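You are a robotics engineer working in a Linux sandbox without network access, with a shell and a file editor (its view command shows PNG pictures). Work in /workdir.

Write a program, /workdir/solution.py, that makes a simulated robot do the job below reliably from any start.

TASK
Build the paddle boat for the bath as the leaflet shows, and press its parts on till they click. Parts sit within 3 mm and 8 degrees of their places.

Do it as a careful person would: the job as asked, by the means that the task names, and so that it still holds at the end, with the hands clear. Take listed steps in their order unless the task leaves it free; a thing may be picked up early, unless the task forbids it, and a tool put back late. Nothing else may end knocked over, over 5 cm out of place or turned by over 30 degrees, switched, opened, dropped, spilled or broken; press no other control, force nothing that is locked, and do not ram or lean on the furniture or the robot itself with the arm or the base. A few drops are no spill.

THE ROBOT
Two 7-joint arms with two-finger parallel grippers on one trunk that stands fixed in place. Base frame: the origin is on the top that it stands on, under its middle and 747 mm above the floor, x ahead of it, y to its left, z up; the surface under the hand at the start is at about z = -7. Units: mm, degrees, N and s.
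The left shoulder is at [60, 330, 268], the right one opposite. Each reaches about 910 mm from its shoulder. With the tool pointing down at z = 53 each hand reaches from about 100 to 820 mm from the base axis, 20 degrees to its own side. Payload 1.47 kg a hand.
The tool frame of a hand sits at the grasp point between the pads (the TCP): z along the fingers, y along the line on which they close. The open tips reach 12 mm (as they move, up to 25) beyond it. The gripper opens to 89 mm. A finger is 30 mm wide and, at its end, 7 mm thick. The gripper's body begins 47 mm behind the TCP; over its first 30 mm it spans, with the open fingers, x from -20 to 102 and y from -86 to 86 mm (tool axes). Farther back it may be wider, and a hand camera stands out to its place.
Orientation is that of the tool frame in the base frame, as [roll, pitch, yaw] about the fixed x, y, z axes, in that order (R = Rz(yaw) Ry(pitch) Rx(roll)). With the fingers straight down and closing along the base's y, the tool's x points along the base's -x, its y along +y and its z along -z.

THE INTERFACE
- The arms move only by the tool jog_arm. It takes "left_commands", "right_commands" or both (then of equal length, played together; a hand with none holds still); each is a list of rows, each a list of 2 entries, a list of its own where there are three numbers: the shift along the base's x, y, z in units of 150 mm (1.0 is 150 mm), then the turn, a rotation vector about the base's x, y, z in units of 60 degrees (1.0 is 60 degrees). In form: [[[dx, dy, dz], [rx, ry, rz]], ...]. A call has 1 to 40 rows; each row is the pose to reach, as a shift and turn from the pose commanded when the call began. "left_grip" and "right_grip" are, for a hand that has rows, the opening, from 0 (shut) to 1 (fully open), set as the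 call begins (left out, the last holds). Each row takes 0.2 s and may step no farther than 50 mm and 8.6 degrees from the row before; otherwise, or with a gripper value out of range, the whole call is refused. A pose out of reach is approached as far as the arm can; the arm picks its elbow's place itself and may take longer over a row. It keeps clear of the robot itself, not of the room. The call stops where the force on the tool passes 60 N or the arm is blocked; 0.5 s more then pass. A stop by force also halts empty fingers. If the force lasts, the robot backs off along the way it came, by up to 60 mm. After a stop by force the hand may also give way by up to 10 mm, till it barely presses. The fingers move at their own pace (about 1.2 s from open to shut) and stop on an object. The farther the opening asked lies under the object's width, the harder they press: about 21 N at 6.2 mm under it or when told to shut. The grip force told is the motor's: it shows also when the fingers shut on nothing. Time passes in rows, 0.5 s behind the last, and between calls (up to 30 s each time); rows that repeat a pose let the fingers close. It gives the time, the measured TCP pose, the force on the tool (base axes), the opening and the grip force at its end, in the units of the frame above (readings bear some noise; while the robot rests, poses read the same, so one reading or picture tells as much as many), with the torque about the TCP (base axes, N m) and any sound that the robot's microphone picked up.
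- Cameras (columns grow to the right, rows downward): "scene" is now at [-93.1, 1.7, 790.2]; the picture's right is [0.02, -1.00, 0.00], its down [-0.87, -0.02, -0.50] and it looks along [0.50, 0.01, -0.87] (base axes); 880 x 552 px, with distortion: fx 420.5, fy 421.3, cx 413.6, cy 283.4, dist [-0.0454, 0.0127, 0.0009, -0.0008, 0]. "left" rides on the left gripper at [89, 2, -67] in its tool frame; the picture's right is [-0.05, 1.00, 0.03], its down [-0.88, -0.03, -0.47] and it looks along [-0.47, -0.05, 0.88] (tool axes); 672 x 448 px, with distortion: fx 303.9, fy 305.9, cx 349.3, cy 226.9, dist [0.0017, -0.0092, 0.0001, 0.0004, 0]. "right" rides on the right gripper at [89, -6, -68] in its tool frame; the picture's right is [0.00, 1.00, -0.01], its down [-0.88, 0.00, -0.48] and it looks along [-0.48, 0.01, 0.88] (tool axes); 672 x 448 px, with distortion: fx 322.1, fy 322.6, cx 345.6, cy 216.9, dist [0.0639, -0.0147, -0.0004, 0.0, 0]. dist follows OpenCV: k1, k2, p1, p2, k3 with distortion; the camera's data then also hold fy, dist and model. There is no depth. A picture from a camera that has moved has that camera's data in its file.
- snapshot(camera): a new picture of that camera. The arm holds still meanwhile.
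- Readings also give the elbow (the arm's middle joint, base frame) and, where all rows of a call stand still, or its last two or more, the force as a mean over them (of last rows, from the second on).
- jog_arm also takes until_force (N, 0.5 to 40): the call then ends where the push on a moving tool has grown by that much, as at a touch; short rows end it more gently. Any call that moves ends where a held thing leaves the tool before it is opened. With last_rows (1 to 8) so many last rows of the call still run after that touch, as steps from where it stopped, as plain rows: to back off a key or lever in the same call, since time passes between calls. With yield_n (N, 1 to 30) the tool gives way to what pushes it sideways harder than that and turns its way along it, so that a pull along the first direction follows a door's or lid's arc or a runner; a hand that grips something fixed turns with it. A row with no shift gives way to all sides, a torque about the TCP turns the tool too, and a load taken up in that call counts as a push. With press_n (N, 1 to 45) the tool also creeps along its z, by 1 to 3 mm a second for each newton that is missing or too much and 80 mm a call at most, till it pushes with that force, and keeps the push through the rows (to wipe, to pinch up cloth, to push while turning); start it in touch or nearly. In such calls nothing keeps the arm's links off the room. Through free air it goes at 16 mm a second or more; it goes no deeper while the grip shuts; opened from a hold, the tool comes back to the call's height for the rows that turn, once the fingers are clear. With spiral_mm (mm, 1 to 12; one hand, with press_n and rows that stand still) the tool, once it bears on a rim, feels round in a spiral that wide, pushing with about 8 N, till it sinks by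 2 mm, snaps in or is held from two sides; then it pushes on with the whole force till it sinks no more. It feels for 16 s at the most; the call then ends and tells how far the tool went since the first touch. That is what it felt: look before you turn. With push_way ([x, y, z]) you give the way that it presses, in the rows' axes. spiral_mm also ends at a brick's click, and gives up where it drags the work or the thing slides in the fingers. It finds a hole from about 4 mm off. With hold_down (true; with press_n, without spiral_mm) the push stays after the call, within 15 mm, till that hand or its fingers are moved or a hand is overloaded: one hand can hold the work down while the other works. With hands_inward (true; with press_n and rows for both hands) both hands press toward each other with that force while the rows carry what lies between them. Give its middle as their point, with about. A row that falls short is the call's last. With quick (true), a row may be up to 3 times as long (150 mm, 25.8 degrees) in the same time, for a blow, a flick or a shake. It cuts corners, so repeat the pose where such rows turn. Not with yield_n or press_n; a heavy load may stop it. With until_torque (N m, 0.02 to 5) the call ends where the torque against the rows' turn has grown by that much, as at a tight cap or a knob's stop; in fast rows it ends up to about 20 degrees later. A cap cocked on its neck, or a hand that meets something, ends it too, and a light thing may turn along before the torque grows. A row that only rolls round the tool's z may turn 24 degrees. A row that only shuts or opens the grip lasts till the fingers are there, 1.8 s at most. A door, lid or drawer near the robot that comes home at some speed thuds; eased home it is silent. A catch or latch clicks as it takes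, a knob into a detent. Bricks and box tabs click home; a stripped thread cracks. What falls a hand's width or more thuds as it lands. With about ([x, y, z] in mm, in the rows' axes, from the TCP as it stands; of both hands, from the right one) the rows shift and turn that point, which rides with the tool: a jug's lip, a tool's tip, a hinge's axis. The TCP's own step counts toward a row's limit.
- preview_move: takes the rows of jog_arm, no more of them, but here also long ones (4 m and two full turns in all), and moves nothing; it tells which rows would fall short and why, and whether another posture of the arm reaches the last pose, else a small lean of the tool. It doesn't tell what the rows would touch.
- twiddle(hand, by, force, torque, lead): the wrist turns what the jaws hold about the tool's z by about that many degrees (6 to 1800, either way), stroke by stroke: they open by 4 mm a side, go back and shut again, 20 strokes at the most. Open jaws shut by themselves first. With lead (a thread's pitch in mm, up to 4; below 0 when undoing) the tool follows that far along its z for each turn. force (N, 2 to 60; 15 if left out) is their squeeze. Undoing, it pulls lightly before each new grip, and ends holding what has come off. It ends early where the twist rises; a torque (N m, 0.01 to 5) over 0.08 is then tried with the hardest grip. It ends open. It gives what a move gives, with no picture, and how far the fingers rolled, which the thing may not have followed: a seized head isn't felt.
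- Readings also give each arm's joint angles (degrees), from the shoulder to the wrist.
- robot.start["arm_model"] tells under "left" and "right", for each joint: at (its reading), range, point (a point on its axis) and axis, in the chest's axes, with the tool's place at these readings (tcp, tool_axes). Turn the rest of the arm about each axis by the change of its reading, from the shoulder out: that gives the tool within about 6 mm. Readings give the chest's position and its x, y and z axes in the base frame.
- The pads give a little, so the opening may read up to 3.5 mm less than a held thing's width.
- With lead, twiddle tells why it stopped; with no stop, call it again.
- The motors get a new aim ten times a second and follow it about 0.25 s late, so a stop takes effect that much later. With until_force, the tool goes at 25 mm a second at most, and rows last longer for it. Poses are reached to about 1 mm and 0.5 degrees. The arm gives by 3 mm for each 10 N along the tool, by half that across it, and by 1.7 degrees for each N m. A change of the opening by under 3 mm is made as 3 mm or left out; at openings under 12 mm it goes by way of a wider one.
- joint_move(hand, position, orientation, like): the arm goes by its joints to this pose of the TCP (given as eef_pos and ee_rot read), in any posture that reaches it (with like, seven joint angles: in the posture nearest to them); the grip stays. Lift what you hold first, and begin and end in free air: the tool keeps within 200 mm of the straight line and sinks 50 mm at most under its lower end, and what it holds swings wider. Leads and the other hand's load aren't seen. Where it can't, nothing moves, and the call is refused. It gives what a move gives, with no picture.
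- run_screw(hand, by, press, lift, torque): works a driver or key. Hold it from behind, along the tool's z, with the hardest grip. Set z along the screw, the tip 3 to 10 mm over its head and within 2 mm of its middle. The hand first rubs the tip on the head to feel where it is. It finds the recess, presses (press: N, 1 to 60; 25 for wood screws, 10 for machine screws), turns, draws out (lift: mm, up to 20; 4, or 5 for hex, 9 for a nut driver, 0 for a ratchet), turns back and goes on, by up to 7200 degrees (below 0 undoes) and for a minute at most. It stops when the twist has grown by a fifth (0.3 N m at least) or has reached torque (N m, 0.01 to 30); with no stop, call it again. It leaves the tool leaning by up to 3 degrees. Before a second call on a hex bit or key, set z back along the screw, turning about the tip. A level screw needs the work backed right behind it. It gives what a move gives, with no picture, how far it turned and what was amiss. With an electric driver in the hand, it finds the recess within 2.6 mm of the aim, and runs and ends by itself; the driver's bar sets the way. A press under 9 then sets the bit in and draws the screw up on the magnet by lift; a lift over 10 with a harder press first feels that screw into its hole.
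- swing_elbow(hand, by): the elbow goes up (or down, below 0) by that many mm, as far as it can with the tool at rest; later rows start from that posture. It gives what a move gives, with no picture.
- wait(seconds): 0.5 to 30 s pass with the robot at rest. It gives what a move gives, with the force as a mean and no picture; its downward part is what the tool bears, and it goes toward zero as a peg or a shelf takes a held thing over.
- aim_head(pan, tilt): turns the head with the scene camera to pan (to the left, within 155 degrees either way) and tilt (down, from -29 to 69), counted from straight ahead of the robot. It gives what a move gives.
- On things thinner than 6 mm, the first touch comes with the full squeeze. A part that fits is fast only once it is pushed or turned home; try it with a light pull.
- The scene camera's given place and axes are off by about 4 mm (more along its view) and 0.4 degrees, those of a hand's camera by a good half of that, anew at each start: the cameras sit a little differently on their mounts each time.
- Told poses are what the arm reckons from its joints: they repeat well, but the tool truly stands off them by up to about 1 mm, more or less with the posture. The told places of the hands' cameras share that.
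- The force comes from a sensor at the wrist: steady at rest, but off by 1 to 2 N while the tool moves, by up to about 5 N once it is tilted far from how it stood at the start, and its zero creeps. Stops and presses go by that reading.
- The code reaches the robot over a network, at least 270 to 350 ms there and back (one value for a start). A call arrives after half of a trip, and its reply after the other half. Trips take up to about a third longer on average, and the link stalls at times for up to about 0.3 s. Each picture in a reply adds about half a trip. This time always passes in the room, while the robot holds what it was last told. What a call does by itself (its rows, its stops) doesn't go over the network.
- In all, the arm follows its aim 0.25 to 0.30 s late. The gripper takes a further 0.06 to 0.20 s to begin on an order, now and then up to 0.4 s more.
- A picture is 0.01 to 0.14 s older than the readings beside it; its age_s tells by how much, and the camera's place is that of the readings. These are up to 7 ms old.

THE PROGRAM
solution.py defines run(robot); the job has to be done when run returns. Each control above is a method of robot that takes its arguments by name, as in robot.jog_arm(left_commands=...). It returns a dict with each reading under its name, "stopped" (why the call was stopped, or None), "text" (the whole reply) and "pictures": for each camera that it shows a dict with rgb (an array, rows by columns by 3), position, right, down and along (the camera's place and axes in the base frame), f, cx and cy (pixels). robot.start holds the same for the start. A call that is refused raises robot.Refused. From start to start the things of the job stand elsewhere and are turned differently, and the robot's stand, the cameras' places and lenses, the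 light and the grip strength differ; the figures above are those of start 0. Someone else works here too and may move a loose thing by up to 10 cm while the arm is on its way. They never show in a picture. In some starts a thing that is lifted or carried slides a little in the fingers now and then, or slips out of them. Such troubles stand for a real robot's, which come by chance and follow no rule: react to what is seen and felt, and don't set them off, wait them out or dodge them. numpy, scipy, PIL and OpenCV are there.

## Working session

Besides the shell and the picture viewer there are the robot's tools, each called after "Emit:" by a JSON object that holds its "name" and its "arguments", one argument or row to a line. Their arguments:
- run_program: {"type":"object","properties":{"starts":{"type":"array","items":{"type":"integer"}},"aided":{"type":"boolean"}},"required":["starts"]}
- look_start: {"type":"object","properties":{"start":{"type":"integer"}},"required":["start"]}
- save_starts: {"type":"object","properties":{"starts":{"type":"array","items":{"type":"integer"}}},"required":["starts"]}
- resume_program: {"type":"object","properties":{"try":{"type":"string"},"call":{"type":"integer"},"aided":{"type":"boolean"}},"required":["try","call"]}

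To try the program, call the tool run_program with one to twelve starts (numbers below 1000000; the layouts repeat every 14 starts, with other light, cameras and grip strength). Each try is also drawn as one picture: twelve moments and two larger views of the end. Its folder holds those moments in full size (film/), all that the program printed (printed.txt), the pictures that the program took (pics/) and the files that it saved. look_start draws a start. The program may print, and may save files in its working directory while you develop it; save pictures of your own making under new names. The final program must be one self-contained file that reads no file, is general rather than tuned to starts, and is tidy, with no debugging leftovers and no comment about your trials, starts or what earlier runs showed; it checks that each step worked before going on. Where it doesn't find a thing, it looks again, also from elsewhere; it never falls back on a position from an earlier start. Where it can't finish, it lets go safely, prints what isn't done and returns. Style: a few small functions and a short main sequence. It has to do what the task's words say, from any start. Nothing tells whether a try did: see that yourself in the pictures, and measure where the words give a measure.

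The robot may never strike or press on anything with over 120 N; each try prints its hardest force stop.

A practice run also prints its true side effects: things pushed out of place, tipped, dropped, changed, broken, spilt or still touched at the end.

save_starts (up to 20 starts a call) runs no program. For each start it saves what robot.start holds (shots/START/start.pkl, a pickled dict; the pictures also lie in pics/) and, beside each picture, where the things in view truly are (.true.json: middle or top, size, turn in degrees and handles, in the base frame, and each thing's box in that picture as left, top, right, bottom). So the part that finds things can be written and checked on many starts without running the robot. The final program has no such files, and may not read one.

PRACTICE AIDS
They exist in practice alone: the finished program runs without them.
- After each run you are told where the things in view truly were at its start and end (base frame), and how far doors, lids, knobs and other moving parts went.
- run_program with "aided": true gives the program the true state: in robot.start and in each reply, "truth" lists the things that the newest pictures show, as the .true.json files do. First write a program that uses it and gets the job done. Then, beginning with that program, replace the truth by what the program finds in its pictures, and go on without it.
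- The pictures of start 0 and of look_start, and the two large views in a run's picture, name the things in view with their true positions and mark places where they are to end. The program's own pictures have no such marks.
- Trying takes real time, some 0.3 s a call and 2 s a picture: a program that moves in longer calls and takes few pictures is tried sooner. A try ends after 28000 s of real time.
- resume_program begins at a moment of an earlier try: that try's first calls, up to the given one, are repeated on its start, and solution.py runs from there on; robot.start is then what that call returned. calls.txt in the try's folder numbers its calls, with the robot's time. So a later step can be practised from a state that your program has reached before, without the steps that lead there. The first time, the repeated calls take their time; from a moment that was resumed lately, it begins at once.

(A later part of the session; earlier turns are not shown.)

```bash
cd /workdir; cat src/j_survey.py src/k_grasps.py
```

```text
# ---------------------------------------------------------------- the first look round

def fit_boat(bench, views, doubt=(4, 4, 0, 0, 0, 3, 0), focus=None):
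    """Corrects the boat's pose, and the kit's size if that is in doubt; tells whether the boat is there."""
    shape, others = bench.boat().shape, bench.things([bench.hull, *bench.joined()])
    at, share = max((fit(views, shape, bench.hull.at, doubt, others, spans=(*wider, 12, 8, 5, 3, 2, 2), focus=focus)
                     for wider in ((), (26, 18))), key=lambda pair: pair[1])
    if share > 0.4:
        bench.move_boat(at)
    return share > 0.4


def find_boat(bench, views, size_doubt):
    """Searches some views for the boat and gives its pose."""
    boat, found = bench.boat(), []
    places, clarity = blobs(views, bench.hull.shape, 30)
    for place in places[list(spread_out(places, -clarity, 3, 50))]:
        near = best_views(views, place, boat.shape.radius, [], 4)
        found += [refine(near, boat.shape, at, [], (8, 8, 4, 0, 0, 5, size_doubt), spans=(14, 10, 7, 5, 3, 2))
                  for at in near and guesses(near, boat, UPRIGHT, place, [3])]
    match = best_match(found)
    if match.share < 0.25:
        raise Failed("the hull is not to be seen")
    return match.at


def find_board(bench, views):
    """The board is the patch of its colour that comes nearest to its size."""
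    level, boxes = bench.hull.at[2, 3], []
    shown = plan_view(views, [view.colours[BOARD] for view in views], level)
    for cutoff in (0.3, 0.45, 0.6, 0.75):
        labels = ndimage.label(ndimage.binary_opening(shown > cutoff, np.ones((4, 4))))[0]
        large = np.flatnonzero(np.bincount(labels.ravel())[1:] > 4000) + 1
        boxes += [cv2.minAreaRect(np.float32(grid(MAP_X, MAP_Y)[labels.ravel() == k])) for k in large]
    misfit = [np.abs(np.sort(size)[::-1] - BOARD_SIZE[:2]).max() for _, size, _ in boxes]
    if min(misfit, default=np.inf) > 60:
        raise Failed("the board is not to be seen")
    middle, size, angle = boxes[np.argmin(misfit)]
    stretch = np.diag([*(np.sort(size)[::-1] + 2) / BOARD_SIZE[:2], 1, 1])
    bench.board = pose((*middle, level)) @ yawed(angle + 90 * (size[0] < size[1])) @ stretch


def find_leaflet(bench, views):
    """The leaflet leans back from one of the board's long edges; its print tells which."""
    def printed(at):
        points = apply(at, LEAFLET.skin[::8])
        seen = [(view, view.project(points)[0]) for view in views]
        return np.concatenate([view.read(view.edges.max(0), px[view.shows(px)]) for view, px in seen] + [[0]]).mean()

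    at = max((levelled(bench.board) @ yawed(side) @ pose((0, 188, -1.5)) for side in (0, 180)), key=printed)
    fits = [fit(views, LEAFLET, at @ pose(shift), (15, 8, 1, 0, 0, 2, 3),
                spans=(16, 12, 8, 5, 3, 2), frame=at, silhouette=True)
            for shift in grid([-16, 0, 16], [-10, 0, 10], [0])]
    fitted, share = max(fits, key=lambda pair: pair[1])
    bench.leaflet = fitted if share > 0.3 else at


def overview(bench):
    """Pictures from high above the whole table; leaves both hands parked."""
    views = []
    for hand in bench.hands:
        hand.jog(UP * max(330 - hand.tool[2, 3], 0), opening=FULL_OPENING)
    park(bench, bench.hands[1])
    for hand in bench.hands:
        for swivel, wrist in ((62, 60), (30, 60), (22, 30), (-2, 60), (-40, 60)):
            travel(bench, hand, np.r_[swivel, PARKED[1:5], wrist, 0])
            views.append(hand.picture())
    return views


def learn_cameras(bench, views):
    """Finds each camera's true place and its colour cast."""
    for hand in bench.hands:
        hand.calibrate([view for view in views if view.hand is hand])
    bench.move_boat(find_boat(bench, [view.hand.develop(view) for view in views], 4))
    for hand in bench.hands:
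        hand.tint = board_tint([view for view in views if view.hand is hand], bench.hull.at[:3, 3])
    for view in views:
        view.hand.develop(view)


def sweep(bench, distance):
    """Closer pictures of the board and of the table round it, by both hands."""
    points, views = apply(bench.board, grid([-300, -100, 100, 300], [-130, 130], [0])), []
    for hand, point in itertools.product(bench.hands, sorted(points, key=lambda p: p[1])):
        if norm(point - hand.arm.shoulder) < 880:
            with suppress(Failed):
                views.append(look_at(bench, point, distance, [hand]))
    return views


def measure_hull(bench, views):
    """Close views of the hull give the kit's size and the board's height."""
    if not fit_boat(bench, views, (4, 4, 4, 0, 0, 3, 3)):
        raise Failed("the hull is not where it was")
    bench.board[2, 3] += bench.hull.at[2, 3] - bench.ground(bench.hull.at[:3, 3], 20)


def match_near(bench, views, part, place, count=3):
    """The way in which a part is likeliest to be lying near a place, on the ground or on the boat."""
    def plausible(at):
        return not bench.taken(part, at) and best_views(near, apply(at, part.shape.middle), part.shape.radius, others)

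    others = bench.things([part])
    near = best_views(views, place, part.shape.radius, others, count)
    found = [refine(near, part.shape, at, others, (5, 5, 3, 9, 9, 9, 0), favour, spans=(8, 6, 4, 3, 2, 2))
             for rests, favour in ((part.kind.rests, 0.98), (part.kind.rare, 0.97 if part.tumbled else 0.9))
             for at in near and guesses(near, part, rests, place, bench.levels(place))]
    return best_match((match for match in found if plausible(match.at)), "proof")


def find_parts(bench, views, enough, heights=(14,)):
    """Looks at some heights for the parts whose places aren't known, the large ones first."""
    for part in sorted(bench.parts, key=lambda part: -np.prod(np.ptp(part.shape.corners, axis=0))):
        if part.at is None:
            places, clarity = map(np.concatenate, zip(*(blobs(views, part.shape, bench.board[2, 3] + z) for z in heights)))
            chance, best = clarity * bench.likelihood(places), NO_MATCH
            for i in spread_out(places, -chance, 30, 15):
                if chance[i] and best.share < SURE:
                    match = match_near(bench, views, part, places[i])
                    if 0.35 < match.share < SURE:
                        match = best_match([match, match_near(bench, views, part, apply(match.at, part.shape.middle))])
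                    best = best_match([best, match])
            part.at = best.at if best.share > enough else None


def sighting(bench, view, part):
    """The direction, in the tool's axes, in which a view shows a part's middle, if it does so clearly."""
    frame = pose(part.middle - view.eye) @ view.camera
    at, share = fit([view], part.shape, part.at, (5, 5, 0, 0, 0, 0, 0), bench.things([part]), frame=frame)
    return unit(apply(at, part.shape.middle) - view.eye) @ view.tool[:3, :3] if share > 0.55 else None


def tune_camera(bench, hand, views):
    """Shifts and turns a camera on its mount till its lines of sight to each part meet in one point."""
    seen = [(k, view.tool, ray) for k, part in enumerate(bench.placed()) for view in views
            if view.hand is hand and view.shows(view.project(part.middle)[0])
            and (ray := sighting(bench, view, part)) is not None]
    if len(seen) < 20:
        return
    which, tools, rays = map(np.array, zip(*seen))
    same = which[:, None] == which

    def misses(x):
        change = pose(x[:3], x[3:])
        eyes, ways = (tools @ change @ hand.mount)[:, :3, 3:], (tools @ change)[:, :3, :3] @ rays[..., None]
        across = (np.eye(3) - ways * ways.transpose(0, 2, 1)) * -250 * ways[:, 2:] / eyes[:, 2:]
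        meet = np.linalg.pinv(np.tensordot(same, across, 1), 1e-6) @ np.tensordot(same, across @ eyes, 1)
        return np.r_[(across @ (meet - eyes)).ravel(), 0.7 * x]

    x = least_squares(misses, np.zeros(6), loss="soft_l1", f_scale=0.5).x
    hand.mount = pose(x[:3], x[3:]) @ hand.mount
    for view in views:
        view.camera = view.tool @ view.hand.mount


def turn_to_beak(bench, views, duck, at):
    """A pose of the duck, turned about its axis so that the beak lies on the orange in some views."""
    def shown(there):
        points, total = apply(there, BEAK[0][1:-1, ::2].reshape(-1, 3) * bench.scale), 0
        for view in views:
            orange = view.read(view.colours[ORANGE], view.project(points)[0]) / 255
            total += (orange - 0.08) @ ~hidden(view.eye, points, [(duck.shape, there)])
        return total

    return max((at @ yawed(angle) for angle in range(0, 360, 4)), key=shown)


def settle(bench, views, part, count=3):
    """Corrects a loose part's pose by the views that show it best, or forgets it if it isn't there."""
    others = bench.things([part])
    views = best_views(views, part.middle, part.shape.radius, others, count)
    match = best_match([refine(views, part.shape, part.at, others),
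                        match_near(bench, views, part, part.middle, count)], "proof")
    if 0.15 < match.share < 0.6:
        askew = [refine(views, part.shape, match.at @ pose(UP * 3, (*tilt, 0)), others, spans=(10, 7, 5, 3, 2))
                 for tilt in 16 * circle(range(0, 360, 60))]
        match = best_match([match, *(each for each in askew if each.share > match.share + 0.2)])
    if part.name == "duck":
        match = refine(views, part.shape, turn_to_beak(bench, views, part, match.at), others, spans=(3, 2, 2, 2))
    if lean(match.at) < 10:
        upright = refine(views, part.shape, levelled(match.at), others, (2, 2, 2, 0, 0, 8, 0), spans=(4, 3, 2, 2))
        on_edge = abs(bench.inside_board(part.middle)) < part.shape.radius
        match = upright if upright.share > (0.9 if on_edge else 0.8) * match.share else match
    part.at = bench.grounded(part.shape, match.at) if match.share > 0.42 else None
    part.tumbled |= part.at is None


def survey(bench):
    """Finds the board, the leaflet, the hull and the parts, and calibrates the cameras on them."""
    views = overview(bench)
    learn_cameras(bench, views)
    find_board(bench, views)
    find_leaflet(bench, views)
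    views += sweep(bench, 300) + look_round(bench, bench.hull.middle, 215, 3)
    measure_hull(bench, views[-3:])
    find_parts(bench, views, 0.5)
    for hand in bench.hands:
        tune_camera(bench, hand, views)
    measure_hull(bench, views[-3:])
    for part in bench.loose():
        settle(bench, views, part)
    find_parts(bench, views, 0.47)


# ---------------------------------------------------------------- choosing a grasp

HOVER = 75
ON_SIDE = pose(turn=(0, 90, 0))
Stop = namedtuple("Stop", "cost tool above opening")
Plan = namedtuple("Plan", "cost hand width pick goal place")
NO_PLAN = Plan(np.inf, *[None] * 5)


def pad_poses(hold, scale):
    """Tool poses that put the pads on a hold that closes along y, each with a cost for a poor contact."""
    points, reach = np.insert(hold.points * scale, 1, 0, 1), fingertip(hold.width * scale)
    for tilt, depth, aside in grid(range(-170, 181, 10), [4, 5, 6.5, 8, 10, 12.5, 16], [-11, -8.5, -6.5, -4, 0, 4, 6.5, 8.5, 11]):
        turned = pose(turn=(0, 180 + tilt, 0))
        x, _, z = (points @ turned[:3, :3]).T
        covered = z < z.min() + depth - 1.5
        middle = x[covered].mean() + aside
        covered &= np.abs(x - middle) < 13
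        if covered.any():
            cost = hold.cost + 40 / (norm(np.ptp(points[covered], axis=0)) + 4) + 50 / depth + 0.4 * abs(aside)
            yield turned @ pose((middle, 0, z.min() + depth - reach)), cost


def fits_in_hand(shape, grip, width):
    """Whether nothing of a gripped shape sticks into the fingers, the palm or the camera."""
    x, y, z = ((shape.edge[::len(shape.edge) // 400 + 1] - grip[:3, 3]) @ grip[:3, :3]).T
    in_finger = (np.abs(x) < 18.5) & (np.abs(np.abs(y) - width / 2 - 5) < 4) & (z < fingertip(width) + 2.5)
    return not np.any(in_finger | ((x > -48) & (z < -44)))


def grasps(bench, part, hold, goal):
    """Tool poses in a part's frame that grip it from above or aslant, with their costs."""
    level = np.cross(part.at[2, :3] + goal[2, :3], UP)
    first = np.degrees(np.arctan2(level[1], level[0])) if norm(level) > 0.14 else 0
    pads, costs = map(np.array, zip(*pad_poses(hold, bench.scale)))
    frame = pose(hold.frame[:3, 3] * (bench.scale - 1)) @ hold.frame
    grips = np.concatenate([yawed(way - 90) @ frame @ pads @ yawed(flip) for flip in (0, 180)
                            for way in (first + np.arange(0, 180, 15) if hold.way is None else [hold.way])])
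    tools = part.at @ grips
    costs = np.resize(costs, len(grips)) + (lean(-tools) / 25) ** 2 + (lean(-tools) / 50) ** 8
    costs += 2 * bench.restless * np.sin((tools[:, :3, :3] * bench.random.normal(size=(3, 3))).sum((1, 2))) ** 2
    keep = (lean(-tools) < 76) & (np.abs(tools[:, 2, 1]) < hold.slope)
    keep[keep] = [fits_in_hand(part.shape, grip, hold.width * bench.scale) for grip in grips[keep]]
    return grips[keep], costs[keep]


def visits(space, tools, width, spare=(7, 16)):
    """What it costs to come straight down to each of some tool poses, the postures above, and the openings."""
    openings, costs = np.minimum(np.add(width, spare), FULL_OPENING), np.full((len(tools), 2), np.inf)
    hands = [box_points(hand_boxes(width, opening)) for opening in openings]
    free = np.flatnonzero(space.hand_gaps(tools, hands[0], slice(1))[:, 0] > -0.5)
    for k, points in enumerate(hands):
        gaps = np.maximum(space.hand_gaps(tools[free], points), 0)
        costs[free, k] = np.exp(-gaps / 1.3) @ [20, 20, 10, 5, 3, 3] + 5 * (k == 0)
    above, arm_costs = np.zeros((len(tools), 7)), np.full(len(tools), np.inf)
    for swivel in (0, -45, 45):
        if len(free):
            below, miss = space.arm.solve(tools[free], swivel=swivel)
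            above[free], miss_above = space.arm.solve(pose(UP * HOVER) @ space.arm.drawn_back(tools[free]), below)
            room, reached = np.zeros(len(free)), np.maximum(miss, miss_above) < 1
            room[reached] = np.hstack([space.link_gaps(some[reached], width) for some in (below, above[free])]).min(1)
            arm_costs[free] = np.where(room > 5, space.arm.strain(below) + 60 * np.exp(-room / 8), np.inf)
            free = free[reached & (room <= 5)]
    return Stop(costs.min(1) + arm_costs, tools, above, openings[costs.argmin(1)])


def plan_with(bench, hand, part, hold, goals, goal_costs, upright):
    """The best way to take a part by some hold to one of some poses, with the tool about so many degrees upright."""
    grips, costs = grasps(bench, part, hold, goals[0])
    if not len(grips):
        return NO_PLAN
    space, width = Space(bench, hand, PARKED, [part]), hold.width * bench.scale
    picks = visits(space, part.at @ grips, width)
    slant = np.degrees(np.arccos(np.clip(-grips[:, :3, 2] @ goals[:, 2, :3].T, -1, 1)))
    pairs = (costs + picks.cost)[:, None] + goal_costs + (slant / upright) ** 2
    corners = np.insert(box_corners(hand_boxes(width, width)).reshape(-1, 3), 3, 1, 1)
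    lowest = np.array([(goal[2] @ grips @ corners.T).min(1) for goal in goals]).T
    pairs[(slant > min(5.2 * upright, 76)) | (lowest < bench.board[2, 3])] = np.inf
    best, cost = cheapest(pairs.ravel(), lambda some: visits(
        space, goals[some % len(goals)] @ grips[some // len(goals)], width).cost, 1000)
    if cost == np.inf:
        return NO_PLAN
    i, k = divmod(best, len(goals))
    place = visits(space, goals[k] @ grips[[i]], width)
    return Plan(cost, hand, width, Stop(*(v[i] for v in picks)), goals[k], Stop(*(v[0] for v in place)))


def best_plan(bench, part, goals, goal_costs=0, upright=25, hands=None):
    best = NO_PLAN
    for hold, hand in itertools.product(part.kind.holds, hands or bench.hands):
        if hold.cost < best.cost and norm((part.middle - hand.arm.shoulder)[:2]) < 950:
            best = least([best, plan_with(bench, hand, part, hold, np.array(goals), goal_costs, upright)])
    return best


def awkward(hand, points):
    """A cost for points that are too near to an arm, or too far from this one, to reach straight down."""
    reach, gap = (norm((points - each.arm.shoulder)[..., :2], axis=-1) for each in (hand, hand.other))
    return (np.maximum([(330 - reach) / 20, (reach - 570) / 30, (240 - gap) / 6], 0) ** 2).sum(0)


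def fitters(bench, part, site):
    """The hands that may fit a part: for a clip, only the one at the stern, as the other holds the bow."""
    return [bench.hands[int(site[1, 0] > 0)]] if part.name == "clip" else bench.hands


def plan_fitting(bench, part, upright):
    seat, middle = bench.seat(part) @ pose(UP * part.step.drop), part.shape.middle
    goals = [seat @ yawed(yaw) @ pose(middle, (0, spin, 0)) @ pose(-middle)
             for yaw in range(0, 360, part.kind.turn or 15)
             for spin in (range(-40, 41, 10) if part.name == "wheel" else [0])]
    return best_plan(bench, part, goals, 0, upright, fitters(bench, part, bench.hull.at))


def free_poses(bench, part, site, ways):
    """Poses in which a part, turned in some ways, rests on free spots beside the hull's site, and their costs."""
    work_room = apply(site, grid(range(-150, 151, 20), range(-70, 71, 20), [0]))
    things = cKDTree(np.r_[bench.obstacles([part])[:, :2], work_room[:, :2]])

    def badness(points):
        reach = [awkward(hand, points) + awkward(hand, apply(site, part.step.place))
                 for hand in fitters(bench, part, site)]
        return np.min(reach, 0) + 150 * np.exp((min(part.shape.radius, 30) - things.query(points[..., :2])[0]) / 15)

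    spots = apply(bench.board, grid(range(-300, 301, 15), range(-135, 136, 15), [0]))
    costs = badness(spots) + norm(spots - part.middle, axis=1) / 100
    chosen = {i for hand in bench.hands for i in spread_out(spots, costs + awkward(hand, spots), 4, 70)}
    poses, costs = zip(*((resting(part.shape, yawed(yaw) @ turned, spots[i]), costs[i])
                         for i in chosen for turned in ways for yaw in range(0, 360, 30)))
    return np.array(poses), costs + badness(np.array([apply(at, UP * 80) for at in poses])) / 2


def plan_staging(bench, part, site, urge=100):
    """A way to stand a part on a free spot or, if that costs more than urge, to lay it where it is handier.

    The flag is laid with its pennant up, so that the fingers can get at its tube.
    """
    standing, costs = free_poses(bench, part, site, [pose()])
    plan, upright = best_plan(bench, part, standing, costs), part.imagined(standing[costs.argmin()])
    if plan.cost < urge or lean(part.at) < 50:
        return plan
    if lean(part.at) > 135:
        ways = [ON_SIDE @ yawed(roll) for roll in range(0, 360, 90)]
    else:
        rolls = np.copysign([0, 10, 30] if part.name == "flag" else [], part.at[2, 1])
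        ways = [part.at] + [ON_SIDE @ yawed(roll) for roll in rolls]
    lying, costs = free_poses(bench, part, site, ways)
    handy = best_plan(bench, upright, lying, costs).goal
    costs += [urge - 10 if np.array_equal(at, handy) else urge + 50 for at in lying]
    costs += urge * (part.name == "flag") * np.abs(lying[:, 2, 1])
    return least([plan, best_plan(bench, part, lying, costs)])


def hull_sites(bench):
    """Level poses on the board where one hand reaches the bow and the other the stern, with their costs."""
    sites = np.array([pose(spot) @ yawed(side + yaw) for side in (-90, 90) for yaw in range(-45, 46, 15)
                      for spot in apply(bench.board, grid(range(-300, 301, 20), range(-130, 131, 20), [0]))])

    def at_sites(points):
        return np.einsum("nij,kj->nki", sites[:, :3, :3], points * bench.scale) + sites[:, None, :3, 3]

    sites = sites[bench.inside_board(at_sites(grid([-68, 112], [-30, 30], [0]))).min(1) > 10]
    ends = at_sites(grid([-113, 103], [0], [0]))
    left, right = (awkward(hand, ends) for hand in bench.hands)
    costs = (left + right[:, ::-1]).min(1) + 0.2 * (left + right).sum(1) + 8 * sites[:, 0, 0] ** 2
    costs += 20 * np.exp((apply(inverse(bench.leaflet), ends)[..., 1].max(1) + 70) / 25)
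    costs += 20 * np.exp((200 - norm(ends, axis=2).min(1)) / 25)
    costs += np.array([apart(site, bench.hull.at) for site in sites]) @ [1 / 200, 1 / 90]
    return sites, costs


def crowding(bench, part, sites):
    """How far a part reaches into the room that the hands need round the hull at some sites."""
    local = (inverse(sites) @ np.r_[part.middle, 1])[..., :2]
    return part.shape.radius + 40 - norm(np.maximum(np.abs(local) - np.multiply([118, 40], bench.scale), 0), axis=-1)


def choose_site(bench):
    """The best site for the hull, counting the parts that would have to make way."""
    sites, costs = hull_sites(bench)
    parts = bench.loose()
    blocking = np.array([crowding(bench, part, sites) > 0 for part in parts])
    clearing = functools.cache(lambda k: best_plan(bench, parts[k], [parts[k].at]).cost / 20)
    best, cost = cheapest(costs + 5 * blocking.sum(0),
                          lambda some: [sum(map(clearing, np.flatnonzero(blocking[:, i]))) for i in some], 5)
    if cost == np.inf:
        raise Failed("no room to build the boat")
    return sites[best]
```

```bash
cd /workdir; cat src/l_skills.py; cat dev/tail_x.py; cat dev/tail_all.py; cat dev/trace.py; cat dev/recorder.py
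```

```text
# ---------------------------------------------------------------- keeping track

ALL_HEIGHTS = (14, 55, 88, 124)


def locate_boat(bench):
    """Measures the boat's pose anew, level or else askew, after a wider look if it has gone."""
    for distance in (330, 400, 470, 470):
        at = levelled(bench.hull.at)
        at[2, 3] = bench.ground(at[:3, 3], 20)
        bench.move_boat(at)
        views = look_round(bench, bench.hull.middle, 230, 2)
        if fit_boat(bench, views) or fit_boat(bench, views, (6, 6, 10, 10, 6, 4, 0)):
            return
        with suppress(Failed):
            bench.move_boat(find_boat(bench, views + look_round(bench, bench.hull.middle, distance, 2), 0))
    raise Failed("the boat is not to be found")


def locate(bench, part):
    """Looks at a loose part and its neighbours, after a mishap from all round, and searches for any that have gone."""
    part.tumbled |= bench.restless > 0
    for attempt in range(6):
        if part.at is None:
            find_parts(bench, sweep(bench, 240 + 25 * attempt), 0.47 - 0.02 * attempt, ALL_HEIGHTS)
            continue
        place, known = part.middle, len(bench.placed())
        views = look_round(bench, place, 200, 5 if part.tumbled else 2)
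        for other in bench.loose():
            if norm((other.middle - place)[:2]) < 110:
                settle(bench, views, other, len(views))
        seen = part.at is not None
        if len(bench.placed()) < known:
            find_parts(bench, views + look_round(bench, place, 330, 2), 0.47, ALL_HEIGHTS)
        if seen:
            return
    raise Failed(f"the {part.name} is not to be found")


def follow_held(bench, hand, view):
    """Notes where a view shows the held part, which may have slid along the fingers."""
    part, at, along = hand.held, view.tool @ inverse(hand.grasp), view.tool[:3, 2]
    view.cover(view.fingers)
    fits = [fit([view], part.shape, pose(slide * along) @ at, (1, 0.3, 1, 0, 0, 2 * (part.kind.turn == 360), 0),
                frame=pose(at[:3, 3] - view.tool[:3, 3]) @ view.tool, spans=(9, 6, 4, 2, 2), focus=np.zeros(3))
            for slide in (-3, 0, 3, 6, 9)]
    now, share = max(fits, key=lambda pair: pair[1] - 0.02 * apart(at, pair[0])[0])
    if share < 0.42 - bench.restless / 120:
        raise Failed(f"the {part.name} has turned in the fingers")
    sight = apply(now, part.shape.middle) - view.eye
    misjudged_depth = sight / (sight @ along) * np.clip(between(at, now)[0] @ along / 2, -0.8, 0.8)
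    hand.grasp = inverse(pose(-misjudged_depth) @ now) @ view.tool


def take_aim(bench, hand):
    """Notes where a new picture shows the held part and the boat; tells whether it shows the boat."""
    part, view = hand.held, hand.picture()
    follow_held(bench, hand, view)
    view.cover([*view.robot, apply(view.tool @ inverse(hand.grasp), part.shape.corners)])
    return fit_boat(bench, [view], focus=part.step.place)


def check_seated(bench, part, views):
    """Looks whether a part sits in its place, and from other sides too if some views leave a doubt."""
    match = refine(views, part.shape, part.at, bench.things([part]), (1, 1, 1, 0, 0, 0, 0))
    if match.share < 0.4 or apart(match.at, part.at)[0] > 3:
        if len(views) > 1:
            raise Failed(f"the {part.name} isn't in its place")
        check_seated(bench, part, look_round(bench, part.middle, 200, 3))


# ---------------------------------------------------------------- handling

def lower(hand, tool, slack=3.5):
    """A guarded move down to a tool pose."""
    hand.glide(tool, step=5, until_force=6)
    if apart(hand.tool, tool)[0] > slack:
        raise Failed("something is in the way")


def come_down(hand, tool, slack=3.5):
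    for each in (hand.arm.drawn_back(tool), tool):
        lower(hand, each, slack)


def check_grip(hand, width):
    if abs(hand.width - width) > 4:
        raise Failed("the fingers don't hold the part")


def lift(hand):
    hand.glide(hand.arm.drawn_back(hand.tool))
    hand.jog(UP * HOVER)


def let_go(hand, opening):
    """Opens the fingers, notes where the part was left, and draws the hand up."""
    if hand.held:
        hand.held.at, hand.held = hand.tool @ inverse(hand.grasp), None
    hand.jog(opening=opening)
    lift(hand)
    hand.jog(opening=FULL_OPENING)


def grip_part(bench, part, plan):
    """Goes over a part, makes sure that it is still there, and shuts the fingers on it.

    For the lying flag, which leaves them little to hold, the fingers first feel for the ground.
    """
    hand, grip = plan.hand, inverse(part.at) @ plan.pick.tool
    park(bench, hand.other)
    travel(bench, hand, plan.pick.above)
    match = refine([hand.picture()], part.shape, part.at, bench.things([part]), (1, 1, 0, 0, 0, 0, 0))
    if match.share < 0.3:
        raise Failed(f"the {part.name} has moved")
    try:
        hand.jog(opening=plan.pick.opening)
        come_down(hand, match.at @ grip)
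        if part.name == "flag" and lean(part.at) > 50:
            hand.jog(UP * -3, step=0.75, until_force=2.5)
        hand.jog(opening=0)
        check_grip(hand, plan.width)
    except Failed:
        let_go(hand, plan.pick.opening)
        raise
    slip, twist = between(np.eye(4), inverse(match.at @ grip) @ hand.tool)
    hand.held, hand.grasp, part.at = part, grip @ pose(slip * [1, 0, 1], twist * [0, 1, 0]), None


def put_back(bench, part, plan):
    """Returns a held part to where it was taken or, if it has slipped out, notes it on the ground below."""
    hand = plan.hand
    hand.jog(UP * np.clip(plan.place.tool[2, 3] + HOVER - hand.tool[2, 3], 0, HOVER))
    if hand.width > 5:
        with suppress(Failed):
            park(bench, hand.other)
            travel(bench, hand, plan.pick.above)
            come_down(hand, plan.pick.tool)
        hand.jog(UP * (plan.pick.tool[2, 3] - hand.tool[2, 3]), step=5, until_force=4)
    let_go(hand, plan.pick.opening)
    part.at = resting(part.shape, part.at, [*part.middle[:2], bench.ground(part.middle)])


@contextmanager
def holding(bench, part, plan):
    """Takes a part over its goal; puts it back if something fails while it is held."""
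    if plan.cost == np.inf:
        raise Failed(f"no way to take the {part.name}")
    grip_part(bench, part, plan)
    try:
        lift(plan.hand)
        check_grip(plan.hand, plan.width)
        travel(bench, plan.hand, plan.place.above)
        check_grip(plan.hand, plan.width)
        yield plan.hand
    finally:
        if plan.hand.held:
            put_back(bench, part, plan)


def carry(bench, part, plan):
    """Takes a part to another place on the board."""
    with holding(bench, part, plan) as hand:
        with suppress(Failed):
            follow_held(bench, hand, hand.picture())
        come_down(hand, pose(UP * -0.5) @ plan.goal @ hand.grasp, slack=10)
        let_go(hand, plan.place.opening)


def press(hand, most):
    """Pushes down harder and harder, against the arm's drift, till a click or a force; gives the way back."""
    start, rest, total = hand.tool, hand.force, np.zeros((2, 3))
    while not hand.clicked and (push := hand.force - rest)[2] < most and (depth := -total[0, 2]) < 50:
        stride = min(2 + 0.6 * depth, 7, (most + 3 - push[2]) * (depth + 1) / max(push[2], 1))
        shift, turn = between(hand.tool, start)
        move = (total + [shift + 0.15 * push, turn]) * (depth + stride) / max(depth, 2) - total
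        move[0, 2] = -stride
        total += move
        if hand.jog(*move):
            return 0 * total
    return between(pose(start[:3, 3] + total[0], total[1]) @ pose(-start[:3, 3]) @ start, hand.tool)


def slide_on(bench, hand, goal):
    """Aims the held part at a pose in its seat, and feels for the place at which it slides on."""
    def over(height):
        return pose(UP * height) @ bench.seat(hand.held) @ goal @ hand.grasp

    def down():
        return hand.clicked or hand.tool[2, 3] < over(min(0.55 * step.travel, 4.5))[2, 3]

    def astray():
        return take_aim(bench, hand) and norm((over(0) - hand.tool)[:2, 3]) > 3.5

    step, hand.clicked = hand.held.step, False
    for nudge in np.r_[[(0, 0)], (1.3 + bench.restless / 20) * circle(np.add([0, 180, 90, 270], 9 * bench.restless))]:
        lower(hand, over(step.travel + 10))
        if not take_aim(bench, hand) and nudge.any():
            raise Failed("the boat has moved")
        aside = pose(hand.tool[:3, :2] @ nudge * [1, 1, 0])
        hand.glide(aside @ over(step.travel + 3), step=5)
        hand.glide(aside @ over(0), step=1.5, until_force=4)
        if not (down() or step.drop):
            hand.jog(press_n=8, spiral_mm=3, push_way=[0, 0, -1])
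        if down() and (hand.clicked or step.drop or not astray()):
            return
        hand.jog(UP * (over(step.travel + 6)[2, 3] - hand.tool[2, 3]))
    raise Failed(f"the {step.name} doesn't slide on")


def plan_touch(bench, hand, other_posture, point):
    """The cost, the tool pose and the posture above it for holding shut fingertips just over a point of the boat."""
    ways = grid([-2.5, 0, 2.5], [-2.5, 0, 2.5], [fingertip(0) + 4], range(0, 360, 30))
    tools = np.array([bench.hull.at @ pose(point + way[:3]) @ yawed(way[3]) @ DOWN for way in ways])
    stops = visits(Space(bench, hand, other_posture), tools, 0, (0, 0))
    costs = stops.cost + 3 * norm(ways[:, :2], axis=1) + 0.1 * norm((stops.above - hand.posture) * JOINT_SWEEP, axis=1)
    return costs.min(), hand, tools[costs.argmin()], stops.above[costs.argmin()]


@contextmanager
def pressing(bench, hands, point, force):
    """Pushes the shut fingers of one of some hands down on a point of the boat, till a click or a force."""
    cost, hand, tool, above = least(
        plan_touch(bench, hand, PARKED if hand.other in hands else hand.other.posture, point) for hand in hands)
    if cost == np.inf:
        raise Failed("no way to press on the boat")
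    if hand.other in hands:
        park(bench, hand.other)
    hand.jog(opening=0)
    travel(bench, hand, above)
    hand.clicked, way_back = False, ()
    try:
        lower(hand, tool)
        hand.jog(UP * -8, step=1.5, until_force=3)
        way_back = press(hand, force)
        yield hand
    finally:
        hand.jog(*way_back)
        hand.jog(UP * HOVER)
        hand.jog(opening=FULL_OPENING)


def press_home(bench, part):
    """Presses on the top of a part that stands on its seat till it clicks."""
    top = part.shape.dust[norm(part.shape.dust[:, :2], axis=1) < 2, 2].max()
    point = np.multiply(part.step.place, bench.scale) + UP * top
    for force in (50, 55):
        with pressing(bench, fitters(bench, part, bench.hull.at), point, force) as hand:
            pass
        if hand.clicked:
            return
    raise Failed(f"the {part.name} doesn't click")


def fit_on(bench, part, plan):
    """Takes a part to its seat and presses it home if it has a catch; for a clip, with the bow held down."""
    goal = inverse(bench.seat(part)) @ plan.goal
    with holding(bench, part, plan) as hand:
        if not take_aim(bench, hand):
            raise Failed("the boat has moved")
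        with pressing(bench, [hand.other], FOREDECK * bench.scale, 15) if part.name == "clip" else nullcontext():
            slide_on(bench, hand, goal)
            if not part.step.drop:
                hand.jog(*press(hand, 9))
            let_go(hand, plan.place.opening)
            views = [hand.picture()]
            fit_boat(bench, views, focus=part.step.place)
            part.at = bench.seat(part) @ pose(UP * -part.step.drop) @ goal
            if part.step.drop:
                check_seated(bench, part, views)
            elif not hand.clicked:
                press_home(bench, part)
    part.mounted = True


# ---------------------------------------------------------------- the job

def place_hull(bench):
    """Clears a site that suits both hands and puts the hull there."""
    for part in bench.parts:
        if part.at is None:
            with suppress(Failed):
                locate(bench, part)
    site = choose_site(bench)
    for part in bench.loose():
        if part.at is None or crowding(bench, part, site) > 0:
            locate(bench, part)
            carry(bench, part, plan_staging(bench, part, site))
    carry(bench, bench.hull, best_plan(bench, bench.hull, [site]))
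    measure_hull(bench, look_round(bench, bench.hull.middle, 215, 3))


def feel_level(bench):
    """Corrects the height of the hull and the board by a touch on the deck."""
    with pressing(bench, bench.hands, FOREDECK * bench.scale, 3) as hand:
        rise = hand.tool[2, 3] - fingertip(0) + PAD_GIVE - apply(bench.hull.at, FOREDECK * bench.scale)[2]
    if abs(rise) > 4:
        raise Failed("the deck isn't where it was seen")
    bench.board, bench.hull.at = pose(UP * rise) @ bench.board, pose(UP * rise) @ bench.hull.at


def mount(bench, part):
    """Stands a part up within reach, if need be, and fits it."""
    for moves in range(7):
        locate(bench, part)
        aslant = moves > 1
        plan = plan_fitting(bench, part, 25 if aslant else 6) if aslant or lean(part.at) < 50 else NO_PLAN
        if plan.cost > 30:
            staging = plan_staging(bench, part, bench.hull.at, 85 + 150 * moves)
            if plan.cost >= staging.cost + 25 + 50 * moves:
                carry(bench, part, staging)
                continue
        return fit_on(bench, part, plan)
    raise Failed(f"the {part.name} can't be brought within reach")


def persist(bench, step, *arguments):
    """Tries a step several times, each time after a new look at the boat and in a somewhat other way."""
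    for bench.restless in range(0, 30, 5):
        try:
            if bench.restless and step is not survey:
                locate_boat(bench)
            return step(bench, *arguments)
        except (Failed, ArithmeticError, ValueError) as failure:
            reason = str(failure)
    raise Failed(reason)


def run(robot):
    bench = Bench(robot)
    try:
        for step in (survey, place_hull, feel_level):
            persist(bench, step)
        for part in bench.parts[1:]:
            persist(bench, mount, part)
    except Failed as failure:
        print(f"Stopped: {failure}. Not fitted:", ", ".join(p.name for p in bench.parts[1:] if not p.mounted))
    for hand in bench.hands:
        with suppress(Failed):
            park(bench, hand)
CASES = [('022_start25', 220, 2), ('022_start21', 348, 1), ('022_start29', 787, 1), ('022_start32', 547, 1)]
def body(robot):
    def when(c): return [r for n, a, r in pickle.load(open(f'/workdir/runs/{c[0]}/log.pkl', 'rb'))[1][:c[1]] if n != 'snapshot' and not isinstance(r, str)][-1]
    t = robot.wait(seconds=0.5)['t']
    name, call, n = min(CASES, key=lambda c: abs(when(c)['t'] - t)); print(name, t)
    b = restore(robot, name, call)
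    for p in [p for p in b.parts[1:] if not p.mounted][:n]:
        if p.at is not None and p.middle[2] > 60: p.at = resting(p.shape, p.at, [*p.middle[:2], b.board[2, 3]])
        persist(b, mount, p)
run = traced(body, 6)
run = traced(run, 7)


import sys, traceback
np.set_printoptions(suppress=True, precision=1, linewidth=200)
TRACE = open('trace.txt', 'w'); REC = []
NAMES={'boat hull':'hull','ballast block':'ballast','paddle wheel':'wheel','life ring':'ring','boat cabin':'cabin','axle clip':'clip','deck vent':'vent','wheelhouse':'wheelhouse','smokestack':'stack','wheelhouse roof':'roof','smokestack crown':'crown','duck captain':'duck','boat mast':'mast','boat flag':'flag'}
def note(*a):
    print(len(REC[0].log), *a, file=TRACE, flush=True)
def after(name, tell):
    f = globals()[name]
    def g(*a, **k):
        r = f(*a, **k); tell(r, *a, **k); return r
    globals()[name] = g
def before(name, tell):
    f = globals()[name]
    def g(*a, **k):
        tell(*a, **k); return f(*a, **k)
    globals()[name] = g
def off(name, shape, at):
    T = next((r.get('truth', []) for n, a, r in REC[0].log[::-1] if n == 'snapshot'), [])
    c = apply(at, shape.middle * [name != 'duck', 1, 1]); ts = [t for t in T if NAMES.get(t['name']) == name and 'centre' in t]
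    if not ts: return ''
    t = min(ts, key=lambda t: norm(c - t['centre'])); return f"err {c - t['centre']} lean {lean(at):.0f}/{t.get('tilt')}"
def told_refine(r, views, shape, at, *a, **k):
    who = sys._getframe(2).f_code.co_name
    if who in ('grip_part', 'fit_boat', 'settle', 'check_seated'):
        name = next((p.name for p in BENCH[0].parts if p.shape is shape), 'hull'); shape = BENCH[0].hull.shape if name == 'hull' else shape
        d, t = between(at, r.at @ np.diag([1 / norm(r.at[:3, 0])] * 3 + [1]))
        if who != 'settle' or r.share < 0.55 or norm(d) > 1.5: note('  ', who, name, f'{r.share:.2f}', d, t, off(name, shape, r.at))
after('refine', told_refine)
def told_fit(r, views, shape, at, *a, **k):
    who = sys._getframe(3).f_code.co_name
    if 0:
        name = next((p.name for p in BENCH[0].parts if p.shape is shape), '?'); m = pose(shape.middle); d, t = between(at @ m, r[0] @ m); T = views[0].tool[:3, :3]
        note('  ', who, name, f'{r[1]:.2f}', d @ T, t @ T, off(name, shape, at))
after('fit', told_fit)
_fh = follow_held
def follow_held(b, h, v):
    global fit
    at, S, f = v.tool @ inverse(h.grasp), [], fit
    def fit(*a, **k):
        r = f(*a, **k); S.append(round(r[1] * 100)); return r
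    try: _fh(b, h, v)
    finally:
        fit = f; now = v.tool @ inverse(h.grasp); d, t = between(at, now)
        note('  ', 'follow_held', h.held.name, f'{max(S) / 100:.2f}', d @ v.tool[:3, :3], t @ v.tool[:3, :3], off(h.held.name, h.held.shape, now))
def told_take(b, p, plan):
    note('TAKE', p.name, plan.hand.name, f'cost {plan.cost:.0f} ({plan.pick.cost:.0f},{plan.place.cost:.0f}) lean {lean(-plan.pick.tool):.0f}/{lean(-plan.place.tool):.0f} w {plan.width:.1f}', p.middle, f'L{lean(p.at):.0f} ->', plan.goal[:3, 3], f'L{lean(plan.goal):.0f}', 't', plan.hand.readings['t'])
before('grip_part', told_take)
before('check_grip', lambda h, w: abs(h.width - w) > 1.5 and note('   width', h.width))
def told_aim(r, b, h):
    f = sys._getframe(2)
    if f.f_code.co_name == 'slide_on': note('   aim', f.f_locals['over'](0)[:3, 3], r)
    if f.f_code.co_name == 'astray': note('   astray', (f.f_locals['over'](0) - h.tool)[:3, 3], r)
after('take_aim', told_aim)
_fb = fit_boat
def fit_boat(b, *a, **k):
    global fit
    at, S, f = b.hull.at, [], fit
    def fit(*a, **k):
        r = f(*a, **k); S.append(round(r[1] * 100)); return r
    r = _fb(b, *a, **k); fit = f
    note('   fit_boat', f'{max(S) / 100:.2f}', S, *between(at, b.hull.at), off('hull', b.hull.shape, b.hull.at)); return r
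_jog = Hand.jog
def jog(s, shift=(0, 0, 0), turn=(0, 0, 0), **k):
    r = _jog(s, shift, turn, **k); who = [f.name for f in traceback.extract_stack()[-4:]]
    heard = REC[0].log[-1][2].get('heard')
    if 'press_n' in k: note('SPIRAL', s.tool[:3, 3], s.force, REC[0].log[-1][2]['t'] - REC[0].log[-2][2]['t'], heard or '', repr(REC[0].log[-1][2]['text'].split('t: ')[0][:400]))
    elif r or heard or 'press' in who or ('slide_on' in who and 'until_force' in k): note('     jog', s.name[0], np.array(shift), np.array(turn), '->', s.tool[:3, 3], 'F', s.force, s.width, heard or '', (r or '')[:40])
    return r
Hand.jog = jog
BENCH = []; FAILS = []; LIMIT = [99]
_init = Bench.__init__
def init(s, robot):
    _init(s, robot); BENCH[:] = [s]
Bench.__init__ = init
def fail_init(s, text):
    note('FAILED', text, [f.name for f in traceback.extract_stack()[-5:-1] if f.name != 'g']); Exception.__init__(s, text)
    if 'no place' not in text: FAILS.append(text); print(len(REC[0].log), text[:80])
Failed.__init__ = fail_init
STATES = {}
def checkpoint(b, tag):
    note('CHECKPOINT', tag)
    STATES[len(REC[0].log)] = copy.deepcopy((b.scale, b.board, b.leaflet, [(p.at, p.mounted) for p in b.parts], [(h.told_mount, h.mount, h.tint) for h in b.hands]))
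    pickle.dump(STATES, open('states.pkl', 'wb')); REC[0].save()
    if len(FAILS) >= LIMIT[0]: raise Enough()
class Enough(BaseException): pass
before('mount', lambda b, p: checkpoint(b, p.name))
before('press_home', lambda b, p: note('   HOME'))
after('feel_level', lambda r, b: note('   level', off('hull', b.hull.shape, b.hull.at)))
before('place_hull', lambda b: checkpoint(b, 'hull'))

def restore(robot, run, call):
    start, log = pickle.load(open(f'/workdir/runs/{run}/log.pkl', 'rb')); first = dict(start)
    for c, p in start['pictures'].items(): p['rgb'] = np.zeros((448, 672, 3), np.uint8)
    robot.start = first; b = Bench(robot)
    for n, a, r in log[:call]:
        if n != 'snapshot' and not isinstance(r, str): b.hands[0].readings.update(r)
    robot.log[:] = log[:call]; pickle.dump((run, call), open('resumed.pkl', 'wb'))
    s, b.board, b.leaflet, parts, hands = pickle.load(open(f'/workdir/runs/{run}/states.pkl', 'rb'))[call]
    b.move_boat(parts[0][0] @ np.diag([s] * 3 + [1]))
    for p, (a, m) in zip(b.parts, parts): p.at, p.mounted = a, m
    for h, v in zip(b.hands, hands): h.told_mount, h.mount, h.tint = v
    return b
def traced(body, limit=99):
    def go(robot):
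        robot = Recorder(robot); REC[:] = [robot]; LIMIT[0] = limit; t0 = time.time()
        try:
            body(robot)
        except Enough:
            print('enough')
        finally:
            robot.save(); print('wall', round(time.time() - t0), 'cpu', round(time.process_time()), 'MB', __import__('resource').getrusage(0).ru_maxrss // 1024)
    return go


import pickle, time


class Recorder:
    def __init__(self, robot):
        self._r, self.start, self.Refused, self.log, self.spent = robot, robot.start, robot.Refused, [], {}

    def __getattr__(self, name):
        def call(**k):
            t0 = time.time()
            try:
                reply = getattr(self._r, name)(**k)
            except self._r.Refused as e:
                self.log.append((name, k, str(e)))
                raise
            self.log.append((name, k, {**self.strip(reply), 'wall': time.time() - t0}))
            return reply
        return call

    def strip(self, reply):
        r = dict(reply)
        r['pictures'] = {c: {k: v for k, v in p.items() if k != 'rgb'} for c, p in reply.get('pictures', {}).items()}
        return r

    def save(self):
        pickle.dump((self.strip(self.start), self.log), open('log.pkl', 'wb'))
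```

```bash
cd /workdir; grep -E "TAKE|FAILED|CHECKPOINT|settle" runs/025_start29/trace.txt | cut -c1-220; cat dev/t52.py
```

```text
787 CHECKPOINT flag
791    settle flag 0.11 [-3.1 -2.5 -0.4] [-1.6  0.6 10.7] err [-9.5  5.7  3.5] lean 89/90
791 TAKE flag right cost 207 (1,4) lean 4/70 w 25.4 [496.5 -40.   12.1] L94 -> [499.7 -24.5  15.1] L90 t 1593.0
817    settle flag 0.00 [-1.  -0.6  1.4] [2.9 1.5 2.3] err [ 19.8 -11.4  14.2] lean 92/90
817 TAKE flag right cost 432 (1,6) lean 3/70 w 25.4 [468.3 -21.2  13. ] L92 -> [502.9  -9.8  15.1] L90 t 1650.3
841    settle flag 0.00 [ 0.2 -1.5 -0.7] [2.2 2.6 0.8] err [ 19.2 -12.2  13.3] lean 91/90
841 TAKE flag right cost 657 (0,6) lean 2/70 w 25.4 [472.8  -7.4  13.2] L92 -> [502.9  -9.8  15.1] L90 t 1695.9
865    settle flag 0.00 [-1.3 -1.1  0.1] [1.9 2.  1.8] err [ 19.5 -12.   14.2] lean 91/90
865 TAKE flag right cost 882 (0,6) lean 3/70 w 25.4 [471.5  -6.8  13.1] L92 -> [502.9  -9.8  15.1] L90 t 1743.4
889    settle flag 0.00 [-1.8 -0.8 -0.5] [2.9 3.8 1.5] err [ 19.3 -12.4  13.9] lean 91/90
889 TAKE flag right cost 1107 (0,6) lean 2/70 w 25.4 [470.7  -6.5  13.3] L92 -> [502.9  -9.8  15.1] L90 t 1791.0
913    settle flag 0.00 [-1.1 -0.6 -0.6] [2.1 3.1 1.6] err [ 19.8 -11.1  13.7] lean 90/90
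913 TAKE flag right cost 1332 (0,6) lean 2/70 w 25.4 [471.8  -7.1  13.1] L92 -> [502.9  -9.8  15.1] L90 t 1838.0
937    settle flag 0.00 [-0.9 -0.6 -0.1] [2.4 2.6 1.4] err [ 19.5 -12.   13.8] lean 90/90
937 TAKE flag right cost 1557 (0,6) lean 2/70 w 25.4 [472.   -6.5  13.1] L92 -> [502.9  -9.8  15.1] L90 t 1884.4
955 FAILED the flag can't be brought within reach ['body', 'persist', 'mount']
961 CHECKPOINT flag
973    settle flag 0.03 [ 0.8 -1.   2.1] [-3.2  0.4 -0.1] err [ 19.3 -10.   16.4] lean 87/90
973 TAKE flag right cost 214 (1,6) lean 3/70 w 25.4 [472.5  -7.5  12.8] L91 -> [502.9  -9.8  15.1] L90 t 1951.2
1005    settle flag 0.02 [-1.3 -1.3  0.2] [ 6.1 -0.1  1.6] err [ 18.3 -13.9  12.9] lean 95/90
1005 TAKE flag right cost 435 (1,6) lean 3/70 w 25.4 [471.8  -6.8  12.6] L90 -> [502.9  -9.8  15.1] L90 t 2013.3
1037    settle flag 0.01 [-1.8 -0.7  2.3] [ 5.5 -3.1  2.3] err [ 18.5 -13.   14.5] lean 96/90
1037 TAKE flag right cost 659 (1,6) lean 3/70 w 25.4 [471.3  -5.9  12.6] L90 -> [502.9  -9.8  15.1] L90 t 2075.0
1069    settle flag 0.01 [-1.4 -0.3 -0.3] [6.7 0.2 1.2] err [ 19.5 -12.8  12.2] lean 96/90
1069 TAKE flag right cost 884 (1,6) lean 3/70 w 25.4 [471.3  -5.6  12.7] L91 -> [502.9  -9.8  15.1] L90 t 2138.1
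1101    settle flag 0.01 [ 1.4 -1.  -1.3] [ 5.9 -0.4  0.1] err [ 19.2 -11.5  11.3] lean 95/90
1101 TAKE flag right cost 1107 (1,6) lean 3/70 w 25.4 [473.1  -7.   12.5] L90 -> [502.9  -9.8  15.1] L90 t 2201.1
1133    settle flag 0.02 [-1.9 -0.7  0.1] [ 5.  -0.   0.5] err [ 18.  -12.8  12.7] lean 94/90
1133 TAKE flag right cost 1341 (1,6) lean 3/70 w 25.4 [471.5  -6.1  12.6] L90 -> [502.9  -9.8  15.1] L90 t 2263.5
1165    settle flag 0.02 [ 0.5 -1.4  0.2] [ 3.4 -1.8  2.2] err [ 19.  -11.8  12.3] lean 93/90
1165 TAKE flag right cost 1564 (1,6) lean 3/70 w 25.4 [473.   -7.3  12.7] L91 -> [502.9  -9.8  15.1] L90 t 2328.6
1183 FAILED the flag can't be brought within reach ['body', 'persist', 'mount']
1189 CHECKPOINT flag
1201    settle flag 0.02 [ 0.1 -0.5  1.4] [-2.3  2.1  0.3] err [ 21.  -10.   15.4] lean 87/90
1201 TAKE flag left cost 221 (9,4) lean 12/60 w 25.4 [471.5  -7.   12.7] L91 -> [478.7 -11.8  15.1] L90 t 2397.5
1235    settle flag 0.03 [ 1.3 -0.2 -1.9] [-0.1 -0.6 -0.4] err [-0.2 18.8 11.9] lean 89/90
1235 TAKE flag right cost 389 (23,9) lean 23/70 w 25.4 [492.3 -37.5  12.4] L90 -> [496.3 -22.6  15.2] L90 t 2466.3
1269    settle flag 0.00 [ 0.9 -1.  -1. ] [ 3.7 -0.4 -3.6] err [-33.9  18.6  15.8] lean 93/90
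1269    settle flag 0.51 [1.5 2.6 0.1] [-19.2  -4.4  -6.1] err [-17.2  10.8  -0.4] lean 90/90
1269    settle flag 0.50 [ 1.5  2.6 -0.1] [ -8.3  -9.5 -15.2] err [-17.4  10.7  -0.1] lean 89/90
1269    settle flag 0.49 [ 1.5  2.5 -0.2] [  4.3 -15.5  -9. ] err [-17.6  10.7   0.2] lean 88/90
1269    settle flag 0.49 [ 1.5  2.5 -0.2] [  6.3 -16.    6.5] err [-17.6  10.7   0.2] lean 88/90
1269    settle flag 0.48 [ 1.6  2.5 -0. ] [ 1.4 -4.  15.4] err [-18.   11.4   1.7] lean 89/90
1269    settle flag 0.50 [ 1.6  2.6 -0. ] [-17.2  -3.9   9.9] err [-17.3  10.8  -0.2] lean 89/90
1269 TAKE flag left cost 571 (26,12) lean 27/70 w 25.4 [504.8 -41.6  13. ] L89 -> [475.5 -30.4  15.2] L90 t 2539.4
1286 FAILED something is in the way ['mount', 'carry', 'come_down', 'lower']
1304 CHECKPOINT flag
1317    settle flag 0.06 [ 1.   0.1 -0.2] [-2.2  0.7 -1.2] err [-26.5  12.3   7.3] lean 87/77
1317    settle flag 0.42 [ 1.8  2.4 -0.6] [ -9.9 -10.   19. ] err [-9.6 11.5 15.4] lean 78/77
1317    settle flag 0.43 [ 1.9  2.4 -0.4] [-12.8   4.3   8.3] err [-7.7 10.  15.8] lean 79/77
1317    settle flag 0.42 [ 1.8  2.4 -0.5] [-3.  19.4 -8.7] err [-4.2  7.3 15.4] lean 79/77
1317    settle flag 0.42 [ 1.7  2.3 -0.7] [  3.2   8.2 -17.8] err [-4.5  7.9 15.6] lean 77/77
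1317    settle flag 0.43 [ 1.6  2.2 -0.8] [11.3 -4.9 -9.4] err [-5.6  8.9 15.9] lean 76/77
1317    settle flag 0.44 [ 1.7  2.2 -0.8] [10.9 -6.5  7.6] err [-6.6  9.6 15.9] lean 76/77
1317 TAKE flag left cost 62 (28,5) lean 38/40 w 16.7 [526.4 -43.6  22.4] L78 -> [498.6 -26.5   6.8] L0 t 2639.4
1347    settle flag 0.46 [ 2.  -0.6 -1.5] [ 0.3  0.3 -1.6] err [ -7.7 -17.1  -0.2] lean 0/0
1347 TAKE flag left cost 10 (0,1) lean 0/0 w 16.7 [496.2 -16.   19.5] L0 -> [313.8  -2.8 118.4] L0 t 2703.2
__name__='x'; exec(open('dev/t24.py').read())
for i in map(int,sys.argv[1:]):
    b=load_bench(i); site=choose_site(b); b.hull.at=site; out=[f'== {i}']
    for p in b.parts[1:-1]: p.at=b.seat(p); p.mounted=True
    p=b.parts[-1]; out.append(str(p.middle.round()))
    for k in range(5):
        t0=time.time(); A=k>1; plan=plan_fitting(b,p,25 if A else 6) if A or lean(p.at)<50 else NO_PLAN
        if plan.cost>30:
            st=plan_staging(b,p,site,85+150*k)
            if plan.cost>=st.cost+25+50*k:
                out.append(do(b,p,st,'~'+(f'[{plan.cost:.0f}]' if plan.cost<1e9 else ''),t0))
                if st.cost==np.inf: break
                out.append(str(p.at[2,:3].round(1))); continue
        out.append(do(b,p,plan,'',t0)); break
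    print('; '.join(out),flush=True)
```

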